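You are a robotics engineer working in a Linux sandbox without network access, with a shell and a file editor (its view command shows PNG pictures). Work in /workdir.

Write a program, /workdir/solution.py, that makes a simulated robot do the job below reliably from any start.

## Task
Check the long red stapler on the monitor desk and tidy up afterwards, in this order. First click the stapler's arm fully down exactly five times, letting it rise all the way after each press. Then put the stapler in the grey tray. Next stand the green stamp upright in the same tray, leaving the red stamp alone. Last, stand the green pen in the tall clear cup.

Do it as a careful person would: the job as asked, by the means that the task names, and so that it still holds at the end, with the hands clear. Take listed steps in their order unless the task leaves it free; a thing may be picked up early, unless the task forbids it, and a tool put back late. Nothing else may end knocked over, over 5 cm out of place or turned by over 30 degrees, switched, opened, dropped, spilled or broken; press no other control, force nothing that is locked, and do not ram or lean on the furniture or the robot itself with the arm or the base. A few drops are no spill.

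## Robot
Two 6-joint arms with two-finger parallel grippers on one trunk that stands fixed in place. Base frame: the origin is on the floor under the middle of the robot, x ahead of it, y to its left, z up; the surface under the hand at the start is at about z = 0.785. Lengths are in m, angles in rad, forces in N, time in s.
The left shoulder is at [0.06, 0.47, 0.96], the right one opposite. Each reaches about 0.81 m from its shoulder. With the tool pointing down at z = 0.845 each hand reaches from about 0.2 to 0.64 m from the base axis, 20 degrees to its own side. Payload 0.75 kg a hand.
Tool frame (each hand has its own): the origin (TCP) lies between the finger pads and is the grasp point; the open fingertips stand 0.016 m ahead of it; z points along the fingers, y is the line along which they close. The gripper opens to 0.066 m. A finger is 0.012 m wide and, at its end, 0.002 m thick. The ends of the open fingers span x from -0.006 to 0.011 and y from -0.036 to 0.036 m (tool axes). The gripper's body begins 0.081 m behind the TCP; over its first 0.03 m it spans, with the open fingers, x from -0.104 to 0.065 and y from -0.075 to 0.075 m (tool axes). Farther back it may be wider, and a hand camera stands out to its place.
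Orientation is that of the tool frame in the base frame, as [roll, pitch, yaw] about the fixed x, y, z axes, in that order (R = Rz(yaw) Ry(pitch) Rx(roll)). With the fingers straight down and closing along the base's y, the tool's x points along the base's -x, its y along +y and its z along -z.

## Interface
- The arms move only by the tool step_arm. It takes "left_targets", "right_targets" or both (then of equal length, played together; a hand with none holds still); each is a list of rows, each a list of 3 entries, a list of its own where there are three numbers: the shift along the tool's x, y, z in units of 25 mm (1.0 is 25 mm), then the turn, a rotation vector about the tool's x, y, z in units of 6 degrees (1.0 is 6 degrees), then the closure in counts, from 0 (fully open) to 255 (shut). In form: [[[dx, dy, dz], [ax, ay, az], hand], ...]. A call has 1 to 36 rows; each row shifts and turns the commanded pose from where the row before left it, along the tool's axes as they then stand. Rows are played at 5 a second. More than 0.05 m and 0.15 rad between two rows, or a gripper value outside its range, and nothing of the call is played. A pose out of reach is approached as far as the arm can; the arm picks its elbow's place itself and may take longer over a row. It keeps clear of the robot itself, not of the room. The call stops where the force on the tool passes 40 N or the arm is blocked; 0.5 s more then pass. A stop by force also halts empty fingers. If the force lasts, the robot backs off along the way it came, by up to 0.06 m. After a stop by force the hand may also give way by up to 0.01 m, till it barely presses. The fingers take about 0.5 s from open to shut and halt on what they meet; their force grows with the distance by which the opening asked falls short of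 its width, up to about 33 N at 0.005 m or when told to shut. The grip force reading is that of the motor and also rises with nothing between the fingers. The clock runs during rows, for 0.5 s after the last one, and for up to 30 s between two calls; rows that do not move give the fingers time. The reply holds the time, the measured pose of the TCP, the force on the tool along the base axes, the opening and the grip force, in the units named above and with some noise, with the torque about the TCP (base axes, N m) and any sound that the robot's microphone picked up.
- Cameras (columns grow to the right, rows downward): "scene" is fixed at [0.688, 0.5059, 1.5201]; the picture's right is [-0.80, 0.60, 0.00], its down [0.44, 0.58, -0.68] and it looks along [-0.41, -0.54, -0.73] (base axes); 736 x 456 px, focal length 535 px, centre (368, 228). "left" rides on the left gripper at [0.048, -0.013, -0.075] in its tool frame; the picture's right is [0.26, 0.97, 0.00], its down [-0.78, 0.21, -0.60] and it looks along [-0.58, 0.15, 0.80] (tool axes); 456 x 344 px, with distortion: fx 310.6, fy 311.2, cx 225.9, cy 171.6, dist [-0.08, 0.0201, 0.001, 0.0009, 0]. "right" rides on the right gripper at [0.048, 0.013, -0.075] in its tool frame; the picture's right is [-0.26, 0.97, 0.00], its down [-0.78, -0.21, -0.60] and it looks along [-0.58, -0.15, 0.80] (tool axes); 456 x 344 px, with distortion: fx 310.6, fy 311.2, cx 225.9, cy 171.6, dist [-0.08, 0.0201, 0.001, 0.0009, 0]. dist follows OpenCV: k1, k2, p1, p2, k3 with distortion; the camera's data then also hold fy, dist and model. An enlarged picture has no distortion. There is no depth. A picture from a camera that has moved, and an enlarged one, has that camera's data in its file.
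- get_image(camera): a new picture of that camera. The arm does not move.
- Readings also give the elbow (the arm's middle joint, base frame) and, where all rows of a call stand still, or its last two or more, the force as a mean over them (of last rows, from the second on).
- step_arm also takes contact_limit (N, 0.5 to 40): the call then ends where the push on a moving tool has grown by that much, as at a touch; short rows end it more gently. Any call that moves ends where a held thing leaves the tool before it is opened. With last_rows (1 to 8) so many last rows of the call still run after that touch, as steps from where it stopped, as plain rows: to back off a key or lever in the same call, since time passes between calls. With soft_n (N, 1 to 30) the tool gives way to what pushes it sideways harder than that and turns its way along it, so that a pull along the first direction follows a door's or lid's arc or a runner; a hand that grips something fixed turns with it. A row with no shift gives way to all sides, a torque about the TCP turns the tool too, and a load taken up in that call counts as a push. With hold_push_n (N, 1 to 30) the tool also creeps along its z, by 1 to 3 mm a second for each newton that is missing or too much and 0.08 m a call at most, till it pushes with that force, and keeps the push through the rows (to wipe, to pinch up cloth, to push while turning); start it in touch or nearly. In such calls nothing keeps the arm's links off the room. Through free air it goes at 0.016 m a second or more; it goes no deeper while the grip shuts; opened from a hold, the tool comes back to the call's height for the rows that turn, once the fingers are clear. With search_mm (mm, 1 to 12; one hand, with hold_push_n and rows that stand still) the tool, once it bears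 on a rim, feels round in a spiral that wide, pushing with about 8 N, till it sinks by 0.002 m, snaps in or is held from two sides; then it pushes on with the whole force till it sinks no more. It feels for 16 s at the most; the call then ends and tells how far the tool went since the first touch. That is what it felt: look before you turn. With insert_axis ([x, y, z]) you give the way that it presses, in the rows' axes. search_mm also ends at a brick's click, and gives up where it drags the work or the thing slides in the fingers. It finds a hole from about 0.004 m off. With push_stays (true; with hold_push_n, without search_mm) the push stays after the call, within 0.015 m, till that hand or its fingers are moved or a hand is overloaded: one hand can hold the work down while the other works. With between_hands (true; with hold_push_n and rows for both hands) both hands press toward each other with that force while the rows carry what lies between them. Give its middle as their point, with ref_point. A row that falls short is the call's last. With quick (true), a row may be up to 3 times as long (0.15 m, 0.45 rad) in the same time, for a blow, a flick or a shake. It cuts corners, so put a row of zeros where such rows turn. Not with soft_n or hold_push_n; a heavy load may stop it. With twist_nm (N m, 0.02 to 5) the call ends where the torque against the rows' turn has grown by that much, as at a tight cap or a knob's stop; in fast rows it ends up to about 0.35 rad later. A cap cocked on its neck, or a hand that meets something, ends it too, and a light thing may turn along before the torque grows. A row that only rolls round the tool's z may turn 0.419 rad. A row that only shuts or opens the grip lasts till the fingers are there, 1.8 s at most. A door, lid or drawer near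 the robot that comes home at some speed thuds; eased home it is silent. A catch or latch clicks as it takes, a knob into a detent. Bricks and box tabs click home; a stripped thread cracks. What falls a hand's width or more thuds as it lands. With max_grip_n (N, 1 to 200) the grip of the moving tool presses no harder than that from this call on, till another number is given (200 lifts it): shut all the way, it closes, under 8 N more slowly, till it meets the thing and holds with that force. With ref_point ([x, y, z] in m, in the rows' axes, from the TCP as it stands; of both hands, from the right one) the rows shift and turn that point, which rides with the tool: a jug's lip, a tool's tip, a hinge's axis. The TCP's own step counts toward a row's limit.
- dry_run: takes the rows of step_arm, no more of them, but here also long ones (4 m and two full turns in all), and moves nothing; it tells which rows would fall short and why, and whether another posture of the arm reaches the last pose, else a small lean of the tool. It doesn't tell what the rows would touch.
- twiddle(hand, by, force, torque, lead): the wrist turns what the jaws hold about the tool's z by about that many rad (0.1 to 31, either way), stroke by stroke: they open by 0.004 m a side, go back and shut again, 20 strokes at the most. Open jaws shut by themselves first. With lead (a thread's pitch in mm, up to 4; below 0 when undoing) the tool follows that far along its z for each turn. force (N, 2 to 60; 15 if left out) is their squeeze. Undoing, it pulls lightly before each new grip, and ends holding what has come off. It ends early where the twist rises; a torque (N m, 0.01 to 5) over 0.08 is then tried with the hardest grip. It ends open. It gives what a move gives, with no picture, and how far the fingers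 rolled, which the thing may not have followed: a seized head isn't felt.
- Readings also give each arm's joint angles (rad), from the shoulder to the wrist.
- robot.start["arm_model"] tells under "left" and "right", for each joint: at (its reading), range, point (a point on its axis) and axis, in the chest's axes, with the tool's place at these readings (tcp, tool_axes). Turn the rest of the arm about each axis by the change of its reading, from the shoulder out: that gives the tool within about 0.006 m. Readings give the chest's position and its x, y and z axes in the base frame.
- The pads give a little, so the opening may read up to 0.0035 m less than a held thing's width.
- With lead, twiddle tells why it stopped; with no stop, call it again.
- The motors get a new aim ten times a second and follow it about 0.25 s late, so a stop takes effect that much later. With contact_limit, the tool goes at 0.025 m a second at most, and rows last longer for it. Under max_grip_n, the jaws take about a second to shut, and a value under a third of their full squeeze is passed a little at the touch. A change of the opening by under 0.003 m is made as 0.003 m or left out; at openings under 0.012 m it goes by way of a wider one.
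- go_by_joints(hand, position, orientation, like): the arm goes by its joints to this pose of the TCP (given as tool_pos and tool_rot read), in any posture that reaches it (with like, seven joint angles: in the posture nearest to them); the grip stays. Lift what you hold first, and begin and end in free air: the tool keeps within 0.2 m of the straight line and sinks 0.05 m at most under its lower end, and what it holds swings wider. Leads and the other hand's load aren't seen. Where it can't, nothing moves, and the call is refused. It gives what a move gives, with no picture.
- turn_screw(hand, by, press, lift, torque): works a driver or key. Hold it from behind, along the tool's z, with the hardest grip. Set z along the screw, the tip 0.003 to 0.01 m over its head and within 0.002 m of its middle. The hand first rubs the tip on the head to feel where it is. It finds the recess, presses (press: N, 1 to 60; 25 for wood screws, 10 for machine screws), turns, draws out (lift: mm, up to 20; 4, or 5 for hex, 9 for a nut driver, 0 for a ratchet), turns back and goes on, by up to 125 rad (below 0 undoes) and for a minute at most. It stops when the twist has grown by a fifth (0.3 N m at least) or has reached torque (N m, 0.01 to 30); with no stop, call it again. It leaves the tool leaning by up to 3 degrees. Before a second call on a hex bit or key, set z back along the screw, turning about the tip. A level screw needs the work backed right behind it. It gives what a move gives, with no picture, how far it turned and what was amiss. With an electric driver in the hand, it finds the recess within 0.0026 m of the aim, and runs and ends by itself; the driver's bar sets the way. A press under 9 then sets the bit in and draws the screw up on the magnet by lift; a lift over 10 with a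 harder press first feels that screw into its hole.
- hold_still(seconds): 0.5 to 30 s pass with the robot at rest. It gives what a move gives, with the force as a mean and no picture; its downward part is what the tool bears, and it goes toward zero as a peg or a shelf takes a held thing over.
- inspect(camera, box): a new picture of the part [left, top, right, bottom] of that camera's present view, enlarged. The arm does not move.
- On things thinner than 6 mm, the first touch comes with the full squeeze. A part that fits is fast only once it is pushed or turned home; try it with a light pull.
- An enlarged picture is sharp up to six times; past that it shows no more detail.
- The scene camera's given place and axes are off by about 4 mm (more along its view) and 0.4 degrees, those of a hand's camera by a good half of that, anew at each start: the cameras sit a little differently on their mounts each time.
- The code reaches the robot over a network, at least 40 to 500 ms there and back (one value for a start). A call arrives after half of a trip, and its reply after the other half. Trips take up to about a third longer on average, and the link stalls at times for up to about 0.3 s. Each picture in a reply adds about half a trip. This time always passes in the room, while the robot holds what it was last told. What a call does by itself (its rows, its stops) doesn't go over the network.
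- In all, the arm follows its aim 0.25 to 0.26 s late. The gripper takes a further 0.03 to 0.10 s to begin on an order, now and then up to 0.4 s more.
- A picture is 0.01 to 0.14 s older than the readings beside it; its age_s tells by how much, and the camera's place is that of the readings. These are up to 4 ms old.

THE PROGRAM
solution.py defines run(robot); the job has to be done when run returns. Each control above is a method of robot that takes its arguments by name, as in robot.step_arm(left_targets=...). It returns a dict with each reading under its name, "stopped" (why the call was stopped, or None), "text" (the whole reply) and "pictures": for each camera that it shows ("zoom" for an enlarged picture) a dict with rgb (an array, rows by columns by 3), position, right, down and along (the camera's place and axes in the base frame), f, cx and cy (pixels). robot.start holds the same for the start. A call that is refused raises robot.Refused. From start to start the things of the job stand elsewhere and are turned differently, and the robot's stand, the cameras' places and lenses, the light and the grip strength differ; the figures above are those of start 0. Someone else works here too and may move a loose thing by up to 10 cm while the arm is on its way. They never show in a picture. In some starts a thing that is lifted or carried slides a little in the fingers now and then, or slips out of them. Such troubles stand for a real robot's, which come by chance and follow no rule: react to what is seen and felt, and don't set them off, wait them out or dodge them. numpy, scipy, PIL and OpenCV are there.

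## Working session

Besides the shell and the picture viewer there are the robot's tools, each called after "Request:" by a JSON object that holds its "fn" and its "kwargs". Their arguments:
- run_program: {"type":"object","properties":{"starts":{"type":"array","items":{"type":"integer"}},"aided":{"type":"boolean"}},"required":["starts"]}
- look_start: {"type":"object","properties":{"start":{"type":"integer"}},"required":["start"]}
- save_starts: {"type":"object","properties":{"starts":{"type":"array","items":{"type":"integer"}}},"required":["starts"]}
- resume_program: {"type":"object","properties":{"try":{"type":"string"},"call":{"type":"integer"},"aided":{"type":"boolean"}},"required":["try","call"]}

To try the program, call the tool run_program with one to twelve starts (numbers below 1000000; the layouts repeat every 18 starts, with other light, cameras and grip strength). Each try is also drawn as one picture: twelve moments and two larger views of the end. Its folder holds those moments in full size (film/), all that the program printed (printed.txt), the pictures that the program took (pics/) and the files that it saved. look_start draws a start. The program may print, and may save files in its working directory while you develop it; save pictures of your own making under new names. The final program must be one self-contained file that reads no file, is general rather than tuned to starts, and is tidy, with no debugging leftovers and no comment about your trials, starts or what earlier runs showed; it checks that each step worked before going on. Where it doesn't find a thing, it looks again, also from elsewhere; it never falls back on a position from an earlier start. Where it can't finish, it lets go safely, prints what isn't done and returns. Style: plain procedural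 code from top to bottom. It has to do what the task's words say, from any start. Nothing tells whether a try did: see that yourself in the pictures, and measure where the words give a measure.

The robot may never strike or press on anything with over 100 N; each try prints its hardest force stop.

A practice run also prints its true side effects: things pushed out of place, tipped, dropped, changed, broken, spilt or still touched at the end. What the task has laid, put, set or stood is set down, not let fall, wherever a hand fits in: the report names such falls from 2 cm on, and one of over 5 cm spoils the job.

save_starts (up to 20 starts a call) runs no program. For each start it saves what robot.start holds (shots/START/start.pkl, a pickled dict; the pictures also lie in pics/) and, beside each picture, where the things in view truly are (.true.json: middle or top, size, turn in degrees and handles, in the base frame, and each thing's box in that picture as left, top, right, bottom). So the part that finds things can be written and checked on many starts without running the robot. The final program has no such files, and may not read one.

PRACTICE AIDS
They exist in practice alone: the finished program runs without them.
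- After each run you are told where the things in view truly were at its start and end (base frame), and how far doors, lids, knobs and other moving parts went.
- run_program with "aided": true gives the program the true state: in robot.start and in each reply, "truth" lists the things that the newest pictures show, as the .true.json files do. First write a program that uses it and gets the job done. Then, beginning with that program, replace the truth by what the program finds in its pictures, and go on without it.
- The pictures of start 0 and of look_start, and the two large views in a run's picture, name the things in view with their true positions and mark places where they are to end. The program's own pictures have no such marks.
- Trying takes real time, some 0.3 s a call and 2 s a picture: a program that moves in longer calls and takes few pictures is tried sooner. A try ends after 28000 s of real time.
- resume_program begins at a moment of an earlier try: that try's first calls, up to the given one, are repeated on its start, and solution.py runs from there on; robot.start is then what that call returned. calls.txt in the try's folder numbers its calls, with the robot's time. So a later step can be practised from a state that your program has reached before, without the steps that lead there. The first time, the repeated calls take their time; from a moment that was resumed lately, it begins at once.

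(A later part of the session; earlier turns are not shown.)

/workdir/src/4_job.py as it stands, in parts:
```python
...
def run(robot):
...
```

Request:
{"fn": "run_program", "kwargs": {"starts": [89,90,91,92,93,94,95,96,97,98,99,100]}}

```text
start 89: the program ran to its end; ended at 735 s after 484 calls; force stops 0; side effects: scrap tray was pushed out of place; picture: runs/018_start89/film.png
truly, at the start (base frame, m): stapler arm middle [0.453, 0.013, 0.826], turned to -0.0 degrees (shut 0.0, open 9.0); stapler middle [0.454, 0.012, 0.801], turned 141.0 degrees; scrap tray top [0.416, -0.195, 0.788], turned 47.0 degrees; passed stamp middle [0.56, -0.02, 0.82], turned -90.0 degrees; pen middle [0.289, 0.035, 0.79], turned 80.0 degrees; tall sample cup middle [0.41, 0.122, 0.828], turned -59.0 degrees; scrap tray middle [0.416, -0.195, 0.796], turned 47.0 degrees; reject stamp middle [0.53, 0.25, 0.82], turned -90.0 degrees; computer power button middle [0.627, 0.185, 0.914], slid to -0.0 (shut 0.0, open 0.004); power adapter middle [0.665, -0.095, 0.801], turned -98.0 degrees
truly, at the end (base frame, m): stapler arm middle [0.407, -0.221, 0.829], turned to -0.0 degrees (shut 0.0, open 9.0); stapler middle [0.409, -0.221, 0.804], turned -141.0 degrees; scrap tray top [0.433, -0.252, 0.788], turned 40.0 degrees; passed stamp middle [0.485, -0.249, 0.823], turned 130.0 degrees; pen middle [0.403, 0.114, 0.859], turned -136.0 degrees; tall sample cup middle [0.41, 0.122, 0.828], turned -59.0 degrees; scrap tray middle [0.433, -0.252, 0.796], turned 40.0 degrees; power adapter middle [0.665, -0.095, 0.801], turned -98.0 degrees; reject stamp middle [0.53, 0.25, 0.82], turned -90.0 degrees; adapter cord middle [0.717, -0.254, 0.789]; computer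 power button middle [0.627, 0.185, 0.914], slid to -0.0 (shut 0.0, open 0.004)
truly, parts that move: stapler arm turns from 0 (shut) to 9 (open) degrees: -0 at the start, -0 to 9 on the way, -0 at the end; computer power button slides from 0 (shut) to 4 (open) mm: -0 at the start, -0 to -0 on the way, -0 at the end; die plug knob slides from 0 (shut) to 35 (open) mm: 0 at the start, 0 to 0 on the way, 0 at the end
Trouble: the tray is not where it was.
Trouble: the stapler can't be set down as it is held.
Trouble: the stapler slipped out of the fingers.
Trouble: the green stamp can't be set down as it is held.
All done.

start 90: the program ran to its end; ended at 523 s after 305 calls; force stops 0; side effects: none; picture: runs/018_start90/film.png
truly, at the start (base frame, m): stapler arm middle [0.43, 0.045, 0.826], turned to -0.0 degrees (shut 0.0, open 9.0); stapler middle [0.431, 0.045, 0.801], turned -166.0 degrees; scrap tray top [0.316, -0.136, 0.788], turned 102.0 degrees; passed stamp middle [0.56, 0.03, 0.82], turned -90.0 degrees; pen middle [0.431, 0.227, 0.79], turned -89.0 degrees; tall sample cup middle [0.383, 0.149, 0.828], turned -108.0 degrees; scrap tray middle [0.316, -0.136, 0.796], turned 102.0 degrees; computer power button middle [0.627, 0.235, 0.914], slid to -0.0 (shut 0.0, open 0.004); reject stamp middle [0.53, 0.3, 0.82], turned -90.0 degrees; power adapter middle [0.665, -0.045, 0.801], turned -98.0 degrees
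truly, at the end (base frame, m): stapler arm middle [0.35, -0.13, 0.829], turned to -0.0 degrees (shut 0.0, open 9.0); stapler middle [0.35, -0.129, 0.804], turned -79.0 degrees; scrap tray top [0.316, -0.136, 0.788], turned 102.0 degrees; passed stamp middle [0.281, -0.182, 0.823], turned -79.0 degrees; pen middle [0.388, 0.14, 0.859], turned 116.0 degrees; tall sample cup middle [0.383, 0.149, 0.828], turned -108.0 degrees; scrap tray middle [0.316, -0.136, 0.796], turned 102.0 degrees; power adapter middle [0.665, -0.045, 0.801], turned -98.0 degrees; reject stamp middle [0.53, 0.3, 0.82], turned -90.0 degrees; adapter cord middle [0.717, -0.204, 0.789]; computer power button middle [0.627, 0.235, 0.914], slid to -0.0 (shut 0.0, open 0.004)
truly, parts that move: stapler arm turns from 0 (shut) to 9 (open) degrees: -0 at the start, -0 to 9 on the way, -0 at the end; computer power button slides from 0 (shut) to 4 (open) mm: -0 at the start, -0 to -0 on the way, -0 at the end; melt flow tester start button slides from 0 (shut) to 4 (open) mm: -0 at the start, -0 to -0 on the way, -0 at the end; melt flow tester heat button slides from 0 (shut) to 4 (open) mm: -0 at the start, -0 to -0 on the way, -0 at the end; right desk outlet switch turns from 0 (shut) to 24 (open) degrees: 24 at the start, 24 to 24 on the way, 24 at the end
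All done.

start 91: the program ran to its end; ended at 557 s after 360 calls; force stops 0; side effects: none; picture: runs/018_start91/film.png
truly, at the start (base frame, m): stapler arm middle [0.474, 0.143, 0.826], turned to -0.0 degrees (shut 0.0, open 9.0); stapler middle [0.474, 0.144, 0.801], turned -107.0 degrees; scrap tray top [0.359, -0.178, 0.788], turned -41.0 degrees; passed stamp middle [0.56, 0.03, 0.82], turned -90.0 degrees; pen middle [0.308, 0.183, 0.79], turned -131.0 degrees; tall sample cup middle [0.419, 0.267, 0.828], turned 56.0 degrees; scrap tray middle [0.359, -0.178, 0.796], turned -41.0 degrees; computer power button middle [0.627, 0.235, 0.914], slid to -0.0 (shut 0.0, open 0.004); reject stamp middle [0.53, 0.3, 0.82], turned -90.0 degrees
truly, at the end (base frame, m): stapler arm middle [0.381, -0.151, 0.829], turned to -0.0 degrees (shut 0.0, open 9.0); stapler middle [0.383, -0.151, 0.804], turned 140.0 degrees; scrap tray top [0.359, -0.178, 0.788], turned -41.0 degrees; passed stamp middle [0.361, -0.237, 0.823], turned -41.0 degrees; pen middle [0.417, 0.277, 0.859], turned 88.0 degrees; tall sample cup middle [0.419, 0.267, 0.828], turned 56.0 degrees; scrap tray middle [0.359, -0.178, 0.796], turned -41.0 degrees; reject stamp middle [0.53, 0.3, 0.82], turned -90.0 degrees; power adapter middle [0.665, -0.045, 0.801], turned -98.0 degrees; computer power button middle [0.627, 0.235, 0.914], slid to -0.0 (shut 0.0, open 0.004); adapter cord middle [0.717, -0.204, 0.789]; computer monitor middle [0.735, 0.535, 1.062], turned -90.0 degrees
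truly, parts that move: stapler arm turns from 0 (shut) to 9 (open) degrees: -0 at the start, -0 to 9 on the way, -0 at the end; computer power button slides from 0 (shut) to 4 (open) mm: -0 at the start, -0 to -0 on the way, -0 at the end; die plug knob slides from 0 (shut) to 35 (open) mm: 0 at the start, 0 to 0 on the way, 0 at the end; melt flow tester start button slides from 0 (shut) to 4 (open) mm: -0 at the start, -0 to -0 on the way, -0 at the end; melt flow tester heat button slides from 0 (shut) to 4 (open) mm: -0 at the start, -0 to -0 on the way, -0 at the end; right desk outlet switch turns from 0 (shut) to 24 (open) degrees: 24 at the start, 24 to 24 on the way, 24 at the end
All done.

start 92: the program ran to its end; ended at 385 s after 275 calls; force stops 0; side effects: none; picture: runs/018_start92/film.png
truly, at the start (base frame, m): stapler arm middle [0.404, -0.024, 0.826], turned to -0.0 degrees (shut 0.0, open 9.0); stapler middle [0.405, -0.024, 0.801], turned -176.0 degrees; scrap tray top [0.449, -0.26, 0.788], turned 112.0 degrees; passed stamp middle [0.56, -0.02, 0.82], turned -90.0 degrees; pen middle [0.388, 0.238, 0.79], turned 89.0 degrees; tall sample cup middle [0.433, 0.061, 0.828], turned -90.0 degrees; reject stamp middle [0.53, 0.25, 0.82], turned -90.0 degrees; computer power button middle [0.627, 0.185, 0.914], slid to -0.0 (shut 0.0, open 0.004); scrap tray middle [0.449, -0.26, 0.796], turned 112.0 degrees; die plug knob middle [0.513, -0.544, 1.052], slid to 0.0 (shut 0.0, open 0.035); tied cable bundle middle [0.676, 0.066, 0.799], turned -78.0 degrees
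truly, at the end (base frame, m): stapler arm middle [0.418, -0.271, 0.829], turned to -0.0 degrees (shut 0.0, open 9.0); stapler middle [0.418, -0.273, 0.804], turned 112.0 degrees; scrap tray top [0.449, -0.26, 0.788], turned 112.0 degrees; passed stamp middle [0.491, -0.243, 0.823], turned 112.0 degrees; pen middle [0.424, 0.059, 0.859], turned -179.0 degrees; tall sample cup middle [0.433, 0.061, 0.828], turned -90.0 degrees; scrap tray middle [0.449, -0.26, 0.796], turned 112.0 degrees; power adapter middle [0.665, -0.095, 0.801], turned -98.0 degrees; adapter cord middle [0.717, -0.254, 0.789]; reject stamp middle [0.53, 0.25, 0.82], turned -90.0 degrees; computer power button middle [0.627, 0.185, 0.914], slid to -0.0 (shut 0.0, open 0.004)
truly, parts that move: stapler arm turns from 0 (shut) to 9 (open) degrees: -0 at the start, -0 to 9 on the way, -0 at the end; computer power button slides from 0 (shut) to 4 (open) mm: -0 at the start, -0 to -0 on the way, -0 at the end; die plug knob slides from 0 (shut) to 35 (open) mm: 0 at the start, 0 to 0 on the way, 0 at the end; right desk outlet switch turns from 0 (shut) to 24 (open) degrees: 24 at the start, 24 to 24 on the way, 24 at the end
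Trouble: the pen is not where it was.
All done.

start 93: the program ran to its end; ended at 388 s after 292 calls; force stops 0; side effects: none; picture: runs/018_start93/film.png
truly, at the start (base frame, m): stapler arm middle [0.275, -0.014, 0.826], turned to -0.0 degrees (shut 0.0, open 9.0); stapler middle [0.274, -0.014, 0.801], turned 16.0 degrees; scrap tray top [0.409, -0.203, 0.788], turned 164.0 degrees; passed stamp middle [0.51, -0.02, 0.82], turned -90.0 degrees; pen middle [0.278, 0.172, 0.79], turned -6.0 degrees; tall sample cup middle [0.395, 0.068, 0.828], turned 114.0 degrees; scrap tray middle [0.409, -0.203, 0.796], turned 164.0 degrees; computer power button middle [0.577, 0.185, 0.914], slid to -0.0 (shut 0.0, open 0.004); reject stamp middle [0.48, 0.25, 0.82], turned -90.0 degrees; tied cable bundle middle [0.626, 0.066, 0.799], turned -78.0 degrees; power adapter middle [0.615, -0.095, 0.801], turned -98.0 degrees
truly, at the end (base frame, m): stapler arm middle [0.421, -0.173, 0.829], turned to -0.0 degrees (shut 0.0, open 9.0); stapler middle [0.419, -0.172, 0.804], turned -16.0 degrees; scrap tray top [0.409, -0.203, 0.788], turned 164.0 degrees; passed stamp middle [0.379, -0.24, 0.823], turned 163.0 degrees; pen middle [0.389, 0.059, 0.859], turned -121.0 degrees; tall sample cup middle [0.395, 0.068, 0.828], turned 114.0 degrees; scrap tray middle [0.409, -0.203, 0.796], turned 164.0 degrees; reject stamp middle [0.48, 0.25, 0.82], turned -90.0 degrees; power adapter middle [0.615, -0.095, 0.801], turned -98.0 degrees; computer power button middle [0.577, 0.185, 0.914], slid to -0.0 (shut 0.0, open 0.004); adapter cord middle [0.667, -0.254, 0.789]
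truly, parts that move: stapler arm turns from 0 (shut) to 9 (open) degrees: -0 at the start, -0 to 9 on the way, -0 at the end; computer power button slides from 0 (shut) to 4 (open) mm: -0 at the start, -0 to -0 on the way, -0 at the end; right desk outlet switch turns from 0 (shut) to 24 (open) degrees: 24 at the start, 24 to 24 on the way, 24 at the end
Trouble: the pen slipped out of the fingers.
All done.

start 94: the program ran to its end; ended at 424 s after 276 calls; force stops 0; side effects: none; picture: runs/018_start94/film.png
truly, at the start (base frame, m): stapler arm middle [0.4, 0.002, 0.826], turned to -0.0 degrees (shut 0.0, open 9.0); stapler middle [0.4, 0.003, 0.801], turned -100.0 degrees; scrap tray top [0.369, -0.236, 0.788], turned 64.0 degrees; passed stamp middle [0.56, -0.02, 0.82], turned -90.0 degrees; pen middle [0.376, 0.213, 0.79], turned 136.0 degrees; tall sample cup middle [0.474, 0.042, 0.828], turned 76.0 degrees; scrap tray middle [0.369, -0.236, 0.796], turned 64.0 degrees; computer power button middle [0.627, 0.185, 0.914], slid to -0.0 (shut 0.0, open 0.004); reject stamp middle [0.53, 0.25, 0.82], turned -90.0 degrees; power adapter middle [0.665, -0.095, 0.801], turned -98.0 degrees
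truly, at the end (base frame, m): stapler arm middle [0.4, -0.25, 0.829], turned to -0.0 degrees (shut 0.0, open 9.0); stapler middle [0.399, -0.251, 0.804], turned 65.0 degrees; scrap tray top [0.369, -0.236, 0.788], turned 64.0 degrees; passed stamp middle [0.328, -0.218, 0.823], turned 64.0 degrees; pen middle [0.465, 0.039, 0.86], turned -163.0 degrees; tall sample cup middle [0.474, 0.042, 0.828], turned 76.0 degrees; scrap tray middle [0.369, -0.236, 0.796], turned 64.0 degrees; power adapter middle [0.665, -0.095, 0.801], turned -98.0 degrees; adapter cord middle [0.717, -0.254, 0.789]; reject stamp middle [0.53, 0.25, 0.82], turned -90.0 degrees; computer power button middle [0.627, 0.185, 0.914], slid to -0.0 (shut 0.0, open 0.004)
truly, parts that move: stapler arm turns from 0 (shut) to 9 (open) degrees: -0 at the start, -0 to 9 on the way, -0 at the end; computer power button slides from 0 (shut) to 4 (open) mm: -0 at the start, -0 to -0 on the way, -0 at the end; melt flow tester start button slides from 0 (shut) to 4 (open) mm: -0 at the start, -0 to -0 on the way, -0 at the end; melt flow tester heat button slides from 0 (shut) to 4 (open) mm: -0 at the start, -0 to -0 on the way, -0 at the end; melt flow bench drawer slides from 0 (shut) to 410 (open) mm: 0 at the start, 0 to 0 on the way, 0 at the end; right desk outlet switch turns from 0 (shut) to 24 (open) degrees: 24 at the start, 24 to 24 on the way, 24 at the end
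Trouble: the pen is not where it was.
All done.

start 95: the program ran to its end; ended at 367 s after 274 calls; force stops 0; side effects: none; picture: runs/018_start95/film.png
truly, at the start (base frame, m): stapler arm middle [0.322, 0.008, 0.826], turned to -0.0 degrees (shut 0.0, open 9.0); stapler middle [0.321, 0.009, 0.801], turned -21.0 degrees; scrap tray top [0.32, -0.19, 0.788], turned 58.0 degrees; passed stamp middle [0.51, -0.02, 0.82], turned -90.0 degrees; pen middle [0.277, 0.222, 0.79], turned 3.0 degrees; tall sample cup middle [0.367, 0.106, 0.828], turned 85.0 degrees; scrap tray middle [0.32, -0.19, 0.796], turned 58.0 degrees; computer power button middle [0.577, 0.185, 0.914], slid to -0.0 (shut 0.0, open 0.004); reject stamp middle [0.48, 0.25, 0.82], turned -90.0 degrees; power adapter middle [0.615, -0.095, 0.801], turned -98.0 degrees; tied cable bundle middle [0.626, 0.066, 0.799], turned -78.0 degrees; adapter cord middle [0.667, -0.254, 0.789]
truly, at the end (base frame, m): stapler arm middle [0.35, -0.21, 0.829], turned to -0.0 degrees (shut 0.0, open 9.0); stapler middle [0.35, -0.209, 0.804], turned -122.0 degrees; passed stamp middle [0.303, -0.133, 0.823], turned 58.0 degrees; pen middle [0.359, 0.101, 0.859], turned -151.0 degrees; tall sample cup middle [0.367, 0.106, 0.828], turned 85.0 degrees; scrap tray middle [0.32, -0.191, 0.796], turned 58.0 degrees; power adapter middle [0.615, -0.095, 0.801], turned -98.0 degrees; reject stamp middle [0.48, 0.25, 0.82], turned -90.0 degrees; computer power button middle [0.577, 0.185, 0.914], slid to -0.0 (shut 0.0, open 0.004); tied cable bundle middle [0.626, 0.066, 0.799], turned -78.0 degrees
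truly, parts that move: stapler arm turns from 0 (shut) to 9 (open) degrees: -0 at the start, -0 to 9 on the way, -0 at the end; computer power button slides from 0 (shut) to 4 (open) mm: -0 at the start, -0 to -0 on the way, -0 at the end; melt flow tester start button slides from 0 (shut) to 4 (open) mm: -0 at the start, -0 to -0 on the way, -0 at the end; melt flow tester heat button slides from 0 (shut) to 4 (open) mm: -0 at the start, -0 to -0 on the way, -0 at the end; right desk outlet switch turns from 0 (shut) to 24 (open) degrees: 24 at the start, 24 to 24 on the way, 24 at the end
All done.

start 96: the program ran to its end; ended at 375 s after 244 calls; force stops 0; side effects: none; picture: runs/018_start96/film.png
truly, at the start (base frame, m): stapler arm middle [0.457, -0.044, 0.826], turned to -0.0 degrees (shut 0.0, open 9.0); stapler middle [0.456, -0.044, 0.801], turned -8.0 degrees; scrap tray top [0.353, -0.228, 0.788], turned -164.0 degrees; passed stamp middle [0.56, -0.02, 0.82], turned -90.0 degrees; pen middle [0.311, 0.209, 0.79], turned -138.0 degrees; tall sample cup middle [0.414, 0.172, 0.828], turned -29.0 degrees; computer power button middle [0.627, 0.185, 0.914], slid to -0.0 (shut 0.0, open 0.004); reject stamp middle [0.53, 0.25, 0.82], turned -90.0 degrees; scrap tray middle [0.353, -0.228, 0.796], turned -164.0 degrees; tied cable bundle middle [0.676, 0.066, 0.799], turned -78.0 degrees
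truly, at the end (base frame, m): stapler arm middle [0.362, -0.262, 0.829], turned to -0.0 degrees (shut 0.0, open 9.0); stapler middle [0.363, -0.262, 0.804], turned -164.0 degrees; scrap tray top [0.353, -0.228, 0.788], turned -164.0 degrees; passed stamp middle [0.383, -0.187, 0.823], turned -164.0 degrees; pen middle [0.416, 0.182, 0.859], turned 76.0 degrees; tall sample cup middle [0.414, 0.172, 0.828], turned -29.0 degrees; scrap tray middle [0.353, -0.228, 0.796], turned -164.0 degrees; power adapter middle [0.665, -0.095, 0.801], turned -98.0 degrees; reject stamp middle [0.53, 0.25, 0.82], turned -90.0 degrees; adapter cord middle [0.717, -0.254, 0.789]; computer power button middle [0.627, 0.185, 0.914], slid to -0.0 (shut 0.0, open 0.004)
truly, parts that move: stapler arm turns from 0 (shut) to 9 (open) degrees: -0 at the start, -0 to 9 on the way, -0 at the end; computer power button slides from 0 (shut) to 4 (open) mm: -0 at the start, -0 to -0 on the way, -0 at the end; die plug knob slides from 0 (shut) to 35 (open) mm: 0 at the start, 0 to 0 on the way, 0 at the end; melt flow tester start button slides from 0 (shut) to 4 (open) mm: -0 at the start, -0 to -0 on the way, -0 at the end; melt flow tester heat button slides from 0 (shut) to 4 (open) mm: -0 at the start, -0 to -0 on the way, -0 at the end; melt flow tester purge button slides from 0 (shut) to 4 (open) mm: -0 at the start, -0 to -0 on the way, -0 at the end; melt flow bench drawer slides from 0 (shut) to 410 (open) mm: 0 at the start, 0 to 0 on the way, 0 at the end; melt flow tester cut button slides from 0 (shut) to 4 (open) mm: -0 at the start, -0 to -0 on the way, -0 at the end
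All done.

start 97: the program ran to its end; ended at 540 s after 308 calls; force stops 0; side effects: none; picture: runs/018_start97/film.png
truly, at the start (base frame, m): stapler arm middle [0.379, 0.089, 0.826], turned to -0.0 degrees (shut 0.0, open 9.0); stapler middle [0.379, 0.088, 0.801], turned 89.0 degrees; scrap tray top [0.399, -0.188, 0.788], turned 26.0 degrees; passed stamp middle [0.56, 0.03, 0.82], turned -90.0 degrees; pen middle [0.36, 0.227, 0.79], turned -18.0 degrees; tall sample cup middle [0.447, 0.152, 0.828], turned 103.0 degrees; scrap tray middle [0.399, -0.188, 0.796], turned 26.0 degrees; computer power button middle [0.627, 0.235, 0.914], slid to -0.0 (shut 0.0, open 0.004); reject stamp middle [0.53, 0.3, 0.82], turned -90.0 degrees; die plug knob middle [0.513, -0.494, 1.052], slid to 0.0 (shut 0.0, open 0.035); power adapter middle [0.665, -0.045, 0.801], turned -98.0 degrees
truly, at the end (base frame, m): stapler arm middle [0.388, -0.159, 0.829], turned to -0.0 degrees (shut 0.0, open 9.0); stapler middle [0.387, -0.16, 0.804], turned 28.0 degrees; passed stamp middle [0.458, -0.212, 0.823], turned -154.0 degrees; pen middle [0.44, 0.145, 0.859], turned -129.0 degrees; tall sample cup middle [0.447, 0.152, 0.828], turned 103.0 degrees; die plug knob middle [0.513, -0.494, 1.052], slid to 0.0 (shut 0.0, open 0.035); scrap tray middle [0.4, -0.188, 0.796], turned 26.0 degrees; reject stamp middle [0.53, 0.3, 0.82], turned -90.0 degrees; computer power button middle [0.627, 0.235, 0.914], slid to -0.0 (shut 0.0, open 0.004); power adapter middle [0.665, -0.045, 0.801], turned -98.0 degrees; melt flow tester start button middle [0.369, -0.542, 0.847], slid to -0.0 (shut 0.0, open 0.004); adapter cord middle [0.717, -0.204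, 0.789]
truly, parts that move: stapler arm turns from 0 (shut) to 9 (open) degrees: -0 at the start, -0 to 9 on the way, -0 at the end; computer power button slides from 0 (shut) to 4 (open) mm: -0 at the start, -0 to -0 on the way, -0 at the end; die plug knob slides from 0 (shut) to 35 (open) mm: 0 at the start, 0 to 0 on the way, 0 at the end; melt flow tester start button slides from 0 (shut) to 4 (open) mm: -0 at the start, -0 to -0 on the way, -0 at the end; right desk outlet switch turns from 0 (shut) to 24 (open) degrees: 24 at the start, 24 to 24 on the way, 24 at the end
All done.

start 98: the program ran to its end; ended at 386 s after 268 calls; force stops 0; side effects: none; picture: runs/018_start98/film.png
truly, at the start (base frame, m): stapler arm middle [0.382, -0.002, 0.826], turned to -0.0 degrees (shut 0.0, open 9.0); stapler middle [0.381, -0.001, 0.801], turned -42.0 degrees; scrap tray top [0.377, -0.225, 0.788], turned 101.0 degrees; passed stamp middle [0.56, -0.02, 0.82], turned -90.0 degrees; pen middle [0.274, 0.152, 0.79], turned 54.0 degrees; tall sample cup middle [0.434, 0.198, 0.828], turned 90.0 degrees; scrap tray middle [0.377, -0.225, 0.796], turned 101.0 degrees; reject stamp middle [0.53, 0.25, 0.82], turned -90.0 degrees; computer power button middle [0.627, 0.185, 0.914], slid to -0.0 (shut 0.0, open 0.004); power adapter middle [0.665, -0.095, 0.801], turned -98.0 degrees
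truly, at the end (base frame, m): stapler arm middle [0.411, -0.217, 0.829], turned to -0.0 degrees (shut 0.0, open 9.0); stapler middle [0.411, -0.218, 0.804], turned 101.0 degrees; passed stamp middle [0.323, -0.199, 0.823], turned 104.0 degrees; pen middle [0.426, 0.191, 0.86], turned -147.0 degrees; tall sample cup middle [0.434, 0.198, 0.828], turned 90.0 degrees; scrap tray middle [0.377, -0.225, 0.796], turned 101.0 degrees; power adapter middle [0.665, -0.095, 0.801], turned -98.0 degrees; reject stamp middle [0.53, 0.25, 0.82], turned -90.0 degrees; computer power button middle [0.627, 0.185, 0.914], slid to -0.0 (shut 0.0, open 0.004); computer monitor middle [0.735, 0.485, 1.062], turned -90.0 degrees
truly, parts that move: stapler arm turns from 0 (shut) to 9 (open) degrees: -0 at the start, -0 to 9 on the way, -0 at the end; computer power button slides from 0 (shut) to 4 (open) mm: -0 at the start, -0 to -0 on the way, -0 at the end; die plug knob slides from 0 (shut) to 35 (open) mm: 0 at the start, 0 to 0 on the way, 0 at the end; right desk outlet switch turns from 0 (shut) to 24 (open) degrees: 24 at the start, 24 to 24 on the way, 24 at the end
All done.

start 99: the program ran to its end; ended at 400 s after 280 calls; force stops 0; side effects: none; picture: runs/018_start99/film.png
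truly, at the start (base frame, m): stapler arm middle [0.363, -0.035, 0.826], turned to -0.0 degrees (shut 0.0, open 9.0); stapler middle [0.362, -0.035, 0.801], turned -4.0 degrees; scrap tray top [0.323, -0.257, 0.788], turned -78.0 degrees; passed stamp middle [0.56, -0.02, 0.82], turned -90.0 degrees; pen middle [0.368, 0.232, 0.79], turned -161.0 degrees; tall sample cup middle [0.412, 0.073, 0.828], turned 161.0 degrees; scrap tray middle [0.323, -0.257, 0.796], turned -78.0 degrees; reject stamp middle [0.53, 0.25, 0.82], turned -90.0 degrees; computer power button middle [0.627, 0.185, 0.914], slid to -0.0 (shut 0.0, open 0.004)
truly, at the end (base frame, m): stapler arm middle [0.356, -0.248, 0.829], turned to -0.0 degrees (shut 0.0, open 9.0); stapler middle [0.356, -0.25, 0.804], turned 101.0 degrees; scrap tray top [0.323, -0.257, 0.788], turned -78.0 degrees; passed stamp middle [0.27, -0.228, 0.823], turned 102.0 degrees; pen middle [0.411, 0.083, 0.859], turned 83.0 degrees; tall sample cup middle [0.412, 0.073, 0.828], turned 161.0 degrees; scrap tray middle [0.323, -0.257, 0.796], turned -78.0 degrees; power adapter middle [0.665, -0.095, 0.801], turned -98.0 degrees; adapter cord middle [0.717, -0.254, 0.789]; reject stamp middle [0.53, 0.25, 0.82], turned -90.0 degrees; computer power button middle [0.627, 0.185, 0.914], slid to -0.0 (shut 0.0, open 0.004)
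truly, parts that move: stapler arm turns from 0 (shut) to 9 (open) degrees: -0 at the start, -0 to 9 on the way, -0 at the end; computer power button slides from 0 (shut) to 4 (open) mm: -0 at the start, -0 to -0 on the way, -0 at the end; die plug knob slides from 0 (shut) to 35 (open) mm: 0 at the start, 0 to 0 on the way, 0 at the end; melt flow tester start button slides from 0 (shut) to 4 (open) mm: -0 at the start, -0 to -0 on the way, -0 at the end; melt flow tester heat button slides from 0 (shut) to 4 (open) mm: -0 at the start, -0 to -0 on the way, -0 at the end; melt flow tester purge button slides from 0 (shut) to 4 (open) mm: -0 at the start, -0 to -0 on the way, -0 at the end; melt flow bench drawer slides from 0 (shut) to 410 (open) mm: 0 at the start, 0 to 0 on the way, 0 at the end; melt flow tester cut button slides from 0 (shut) to 4 (open) mm: -0 at the start, -0 to -0 on the way, -0 at the end
Trouble: the stapler is not seen with its arm up.
All done.

start 100: the program ran to its end; ended at 438 s after 305 calls; force stops 0; side effects: none; picture: runs/018_start100/film.png
truly, at the start (base frame, m): stapler arm middle [0.328, -0.043, 0.826], turned to -0.0 degrees (shut 0.0, open 9.0); stapler middle [0.329, -0.043, 0.801], turned -178.0 degrees; scrap tray top [0.313, -0.178, 0.788], turned 178.0 degrees; passed stamp middle [0.56, -0.02, 0.82], turned -90.0 degrees; pen middle [0.401, 0.06, 0.79], turned -158.0 degrees; tall sample cup middle [0.46, 0.253, 0.828], turned -152.0 degrees; scrap tray middle [0.313, -0.178, 0.796], turned 178.0 degrees; reject stamp middle [0.53, 0.25, 0.82], turned -90.0 degrees; computer power button middle [0.627, 0.185, 0.914], slid to -0.0 (shut 0.0, open 0.004)
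truly, at the end (base frame, m): stapler arm middle [0.313, -0.144, 0.829], turned to -0.0 degrees (shut 0.0, open 9.0); stapler middle [0.314, -0.144, 0.804], turned 178.0 degrees; passed stamp middle [0.352, -0.225, 0.823], turned -2.0 degrees; pen middle [0.459, 0.263, 0.86], turned 80.0 degrees; tall sample cup middle [0.46, 0.253, 0.828], turned -152.0 degrees; scrap tray middle [0.313, -0.178, 0.796], turned 178.0 degrees; power adapter middle [0.665, -0.095, 0.801], turned -98.0 degrees; reject stamp middle [0.53, 0.25, 0.82], turned -90.0 degrees; computer monitor middle [0.735, 0.485, 1.062], turned -90.0 degrees; adapter cord middle [0.717, -0.254, 0.789]; computer power button middle [0.627, 0.185, 0.914], slid to -0.0 (shut 0.0, open 0.004); tied cable bundle middle [0.676, 0.066, 0.799], turned -78.0 degrees
truly, parts that move: stapler arm turns from 0 (shut) to 9 (open) degrees: -0 at the start, -0 to 9 on the way, -0 at the end; computer power button slides from 0 (shut) to 4 (open) mm: -0 at the start, -0 to -0 on the way, -0 at the end; right desk outlet switch turns from 0 (shut) to 24 (open) degrees: 24 at the start, 24 to 24 on the way, 24 at the end
All done.
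```

View /workdir/runs/018_start89/film.png

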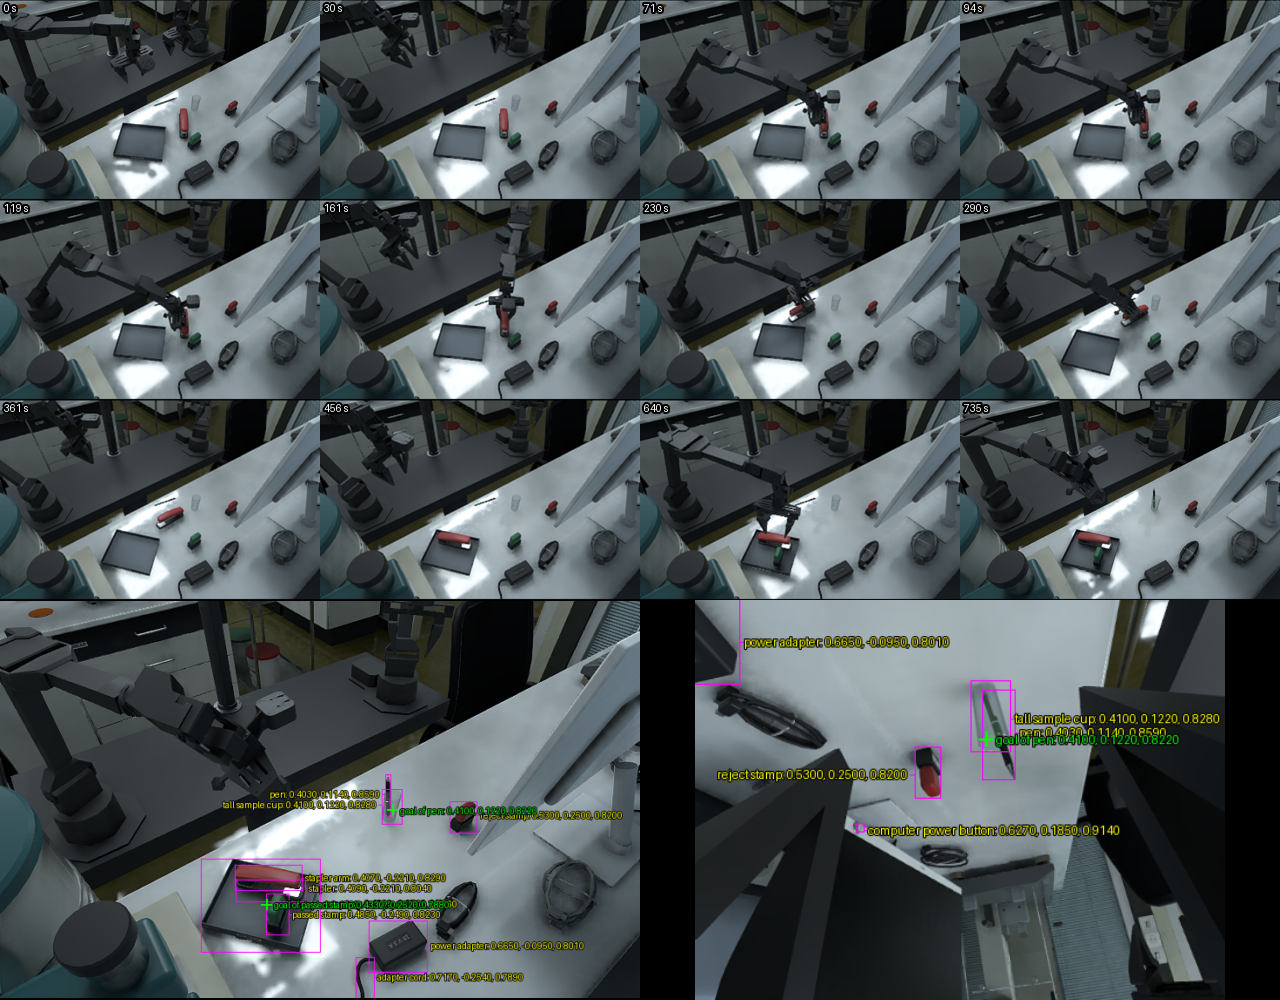

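```bash
cd /workdir && ls runs/018_start89 runs/018_start89/film; ls runs/018_start89/pics | wc -l; sed -n 1,5p runs/018_start89/calls.txt | cut -c1-200; sed -n 90,175p runs/018_start89/calls.txt | cut -c1-110
```

```text
runs/018_start89:
calls.txt
film
film.png
pics
printed.txt
solution.py

runs/018_start89/film:
00_0s.png
01_30s.png
02_71s.png
03_94s.png
04_119s.png
05_161s.png
06_230s.png
07_290s.png
08_361s.png
09_456s.png
10_640s.png
11_735s.png
396
1 0.1 s inspect
2 0.5 s inspect
3 0.7 s inspect
4 2.0 s inspect
5 2.9 s inspect
90 134.6 s step_arm
91 135.7 s step_arm
92 141.4 s step_arm
93 141.5 s inspect
94 141.8 s inspect
95 144.6 s step_arm
96 145.8 s step_arm
97 147.1 s step_arm
98 148.4 s step_arm
99 148.5 s inspect
100 150.8 s step_arm
101 152.1 s step_arm
102 153.3 s step_arm
103 154.6 s step_arm
104 155.9 s step_arm
105 157.2 s step_arm
106 158.4 s step_arm
107 160.7 s step_arm
108 162.6 s step_arm
109 162.7 s inspect
110 163.0 s inspect
111 163.4 s inspect
112 165.8 s step_arm
113 171.5 s step_arm
114 173.5 s step_arm
115 173.7 s inspect
116 174.0 s inspect
117 174.3 s inspect
118 176.0 s step_arm
119 177.3 s step_arm
120 178.6 s step_arm
121 179.8 s step_arm
122 182.1 s step_arm
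123 183.4 s step_arm
124 184.6 s step_arm
125 184.8 s inspect
126 185.1 s inspect
127 185.4 s inspect
128 186.9 s step_arm
129 188.2 s step_arm
130 189.5 s step_arm
131 190.8 s step_arm
132 192.4 s step_arm
133 193.7 s step_arm
134 195.0 s step_arm
135 196.1 s step_arm
136 197.2 s step_arm
137 198.4 s step_arm
138 201.7 s step_arm
139 207.0 s step_arm
140 208.3 s step_arm
141 208.4 s inspect
142 208.8 s inspect
143 209.2 s inspect
144 212.2 s step_arm
145 213.5 s step_arm
146 218.3 s step_arm
147 218.5 s inspect
148 218.8 s inspect
149 221.3 s step_arm
150 222.6 s step_arm
151 223.8 s step_arm
152 225.3 s step_arm
153 225.5 s inspect
154 227.7 s step_arm
155 229.0 s step_arm
156 230.2 s step_arm
157 231.5 s step_arm
158 232.8 s step_arm
159 233.9 s step_arm
160 236.2 s step_arm
161 237.8 s step_arm
162 238.0 s inspect
163 238.3 s inspect
164 238.6 s inspect
165 240.6 s step_arm
166 240.8 s inspect
167 243.2 s step_arm
168 247.4 s step_arm
169 247.6 s inspect
170 248.0 s inspect
171 248.4 s inspect
172 250.8 s step_arm
173 251.0 s inspect
174 251.2 s inspect
175 251.6 s inspect
```

```bash
cd /workdir && ls runs/018_start89/pics | grep png | sed -n 1,6p; awk '$4=="inspect"{n++; if($1>=160 && $1<=215) printf "%s:%s(%d) ", $1,$2,n}' runs/018_start89/calls.txt; echo; ls runs/018_start89/pics | grep png | sed -n 70,100p | tr '\n' ' '; cat dev/sheet.py; sed -n 176,215p runs/018_start89/calls.txt | tr '\n' ';'
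```

```text
000_left.png
000_right.png
000_scene.png
001_zoom.png
002_zoom.png
003_zoom.png
162:238.0(61) 163:238.3(62) 164:238.6(63) 166:240.8(64) 169:247.6(65) 170:248.0(66) 171:248.4(67) 173:251.0(68) 174:251.2(69) 175:251.6(70) 176:256.4(71) 177:256.8(72) 178:257.2(73) 179:257.5(74) 180:257.9(75) 181:258.3(76) 182:258.7(77) 183:259.1(78) 184:259.5(79) 185:259.9(80) 186:260.3(81) 187:262.0(82) 188:262.6(83) 189:262.9(84) 190:263.3(85) 192:265.7(86) 193:266.0(87) 194:266.3(88) 197:275.0(89) 198:275.3(90) 199:275.6(91) 208:287.5(92) 209:287.7(93) 210:288.0(94) 
200_zoom.png 202_zoom.png 203_zoom.png 204_zoom.png 205_zoom.png 207_zoom.png 208_zoom.png 209_zoom.png 210_zoom.png 211_zoom.png 212_zoom.png 213_zoom.png 214_zoom.png 215_zoom.png 216_zoom.png 217_zoom.png 218_zoom.png 219_zoom.png 220_zoom.png 222_zoom.png 223_zoom.png 224_zoom.png 228_zoom.png 229_zoom.png 230_zoom.png 239_zoom.png 240_zoom.png 241_zoom.png 253_zoom.png 254_zoom.png 255_zoom.png import sys,glob,numpy as np,cv2
# sheet.py out cols width files...
out,cols,w=sys.argv[1],int(sys.argv[2]),int(sys.argv[3])
ims=[]
for f in sys.argv[4:]:
    a=cv2.imread(f); a=cv2.resize(a,(w,int(round(a.shape[0]*w/a.shape[1]))),interpolation=cv2.INTER_AREA if w<a.shape[1] else cv2.INTER_CUBIC)
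    cv2.putText(a,f.split('/')[-1][:-4],(3,12),0,0.4,(0,255,255),1); ims.append(a)
h=max(a.shape[0] for a in ims); rows=-(-len(ims)//cols)
S=np.zeros((rows*h,cols*w,3),np.uint8)
for i,a in enumerate(ims): S[i//cols*h:i//cols*h+a.shape[0],i%cols*w:(i%cols+1)*w]=a
cv2.imwrite(out,S)
176 256.4 s inspect;177 256.8 s inspect;178 257.2 s inspect;179 257.5 s inspect;180 257.9 s inspect;181 258.3 s inspect;182 258.7 s inspect;183 259.1 s inspect;184 259.5 s inspect;185 259.9 s inspect;186 260.3 s inspect;187 262.0 s inspect;188 262.6 s inspect;189 262.9 s inspect;190 263.3 s inspect;191 265.6 s step_arm;192 265.7 s inspect;193 266.0 s inspect;194 266.3 s inspect;195 269.2 s step_arm;196 274.8 s step_arm;197 275.0 s inspect;198 275.3 s inspect;199 275.6 s inspect;200 277.4 s step_arm;201 278.9 s step_arm;202 280.2 s step_arm;203 281.4 s step_arm;204 283.5 s step_arm;205 284.8 s step_arm;206 286.1 s step_arm;207 287.3 s step_arm;208 287.5 s inspect;209 287.7 s inspect;210 288.0 s inspect;211 289.6 s step_arm;212 291.2 s step_arm;213 292.5 s step_arm;214 293.8 s step_arm;215 295.1 s step_arm;
```

```bash
cd /workdir && ls runs/018_start89/pics | grep png | sed 's/_zoom.png//' | tr '\n' ' '; echo; awk '$4=="inspect"{printf "%s ", $1}' runs/018_start89/calls.txt; echo; cat runs/018_start89/pics/200_zoom.json
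```

```text
000_left.png 000_right.png 000_scene.png 001 002 003 004 005 006 008 009 010 016 018 021 023 026 028 031 033 034 036 037 038 039 040 041 042 043 044 045 046 047 048 053 054 059 069 078 088 095 101 106 107 108 113 114 119 131 132 133 138 139 140 149 150 151 167 168 169 174 175 180 190 191 192 194 198 199 200 202 203 204 205 207 208 209 210 211 212 213 214 215 216 217 218 219 220 222 223 224 228 229 230 239 240 241 253 254 255 258 259 265 275 276 277 280 288 289 290 291 292 293 294 295 296 300 301 307 314 315 316 318 323 324 325 326 332 333 334 335 350 351 352 353 354 358 359 361 372 373 374 376 378 379 380 386 387 388 394 395 396 411 412 413 415 416 421 432 433 434 436 442 443 444 445 452 453 454 455 470 471 472 473 474 478 479 484 494 495 496 498 502 503 504 505 509 510 511 512 525 526 527 528 529 530 531 532 
1 2 3 4 5 6 7 8 9 13 15 17 19 21 23 25 27 28 29 30 31 32 33 34 35 36 37 38 39 40 41 44 45 49 57 64 72 78 83 87 88 89 93 94 99 109 110 111 115 116 117 125 126 127 141 142 143 147 148 153 162 163 164 166 169 170 171 173 174 175 176 177 178 179 180 181 182 183 184 185 186 187 188 189 190 192 193 194 197 198 199 208 209 210 220 221 222 225 226 231 241 242 243 245 252 253 254 255 256 257 258 259 260 264 265 270 277 278 279 281 285 286 287 288 294 295 296 297 311 312 313 314 315 318 319 321 331 332 333 335 337 338 339 345 346 347 352 353 354 368 369 370 372 373 378 388 389 390 392 397 398 399 400 407 408 409 410 424 425 426 427 428 432 433 438 447 448 449 451 455 456 457 458 462 463 464 465 477 478 479 480 481 482 483 484 
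{"position": [0.3419, -0.2058, 0.9365], "right": [-0.5743, 0.8187, 0.0006], "down": [0.5731, 0.4016, 0.7143], "along": [0.5845, 0.4106, -0.6998], "f": 292.3, "cx": 226.4, "cy": 173.5, "age_s": 0.023}
```

```bash
cd /workdir && python3 - <<'E'
import glob,subprocess
R='runs/018_start89'
pics=sorted(glob.glob(R+'/pics/*_zoom.png'))
calls=[l.split() for l in open(R+'/calls.txt') if 'inspect' in l]
m={int(c[0]):p for c,p in zip(calls,pics)}
sel=[153,162,163,164,166,169,170,171,173,174,175,176]
print([(c,m[c][-12:-9]) for c in sel])
subprocess.run(['python3','dev/sheet.py','dev/s.png','4','380']+[m[c] for c in sel])
E
```

```text
[(153, '180'), (162, '190'), (163, '191'), (164, '192'), (166, '194'), (169, '198'), (170, '199'), (171, '200'), (173, '202'), (174, '203'), (175, '204'), (176, '205')]
```

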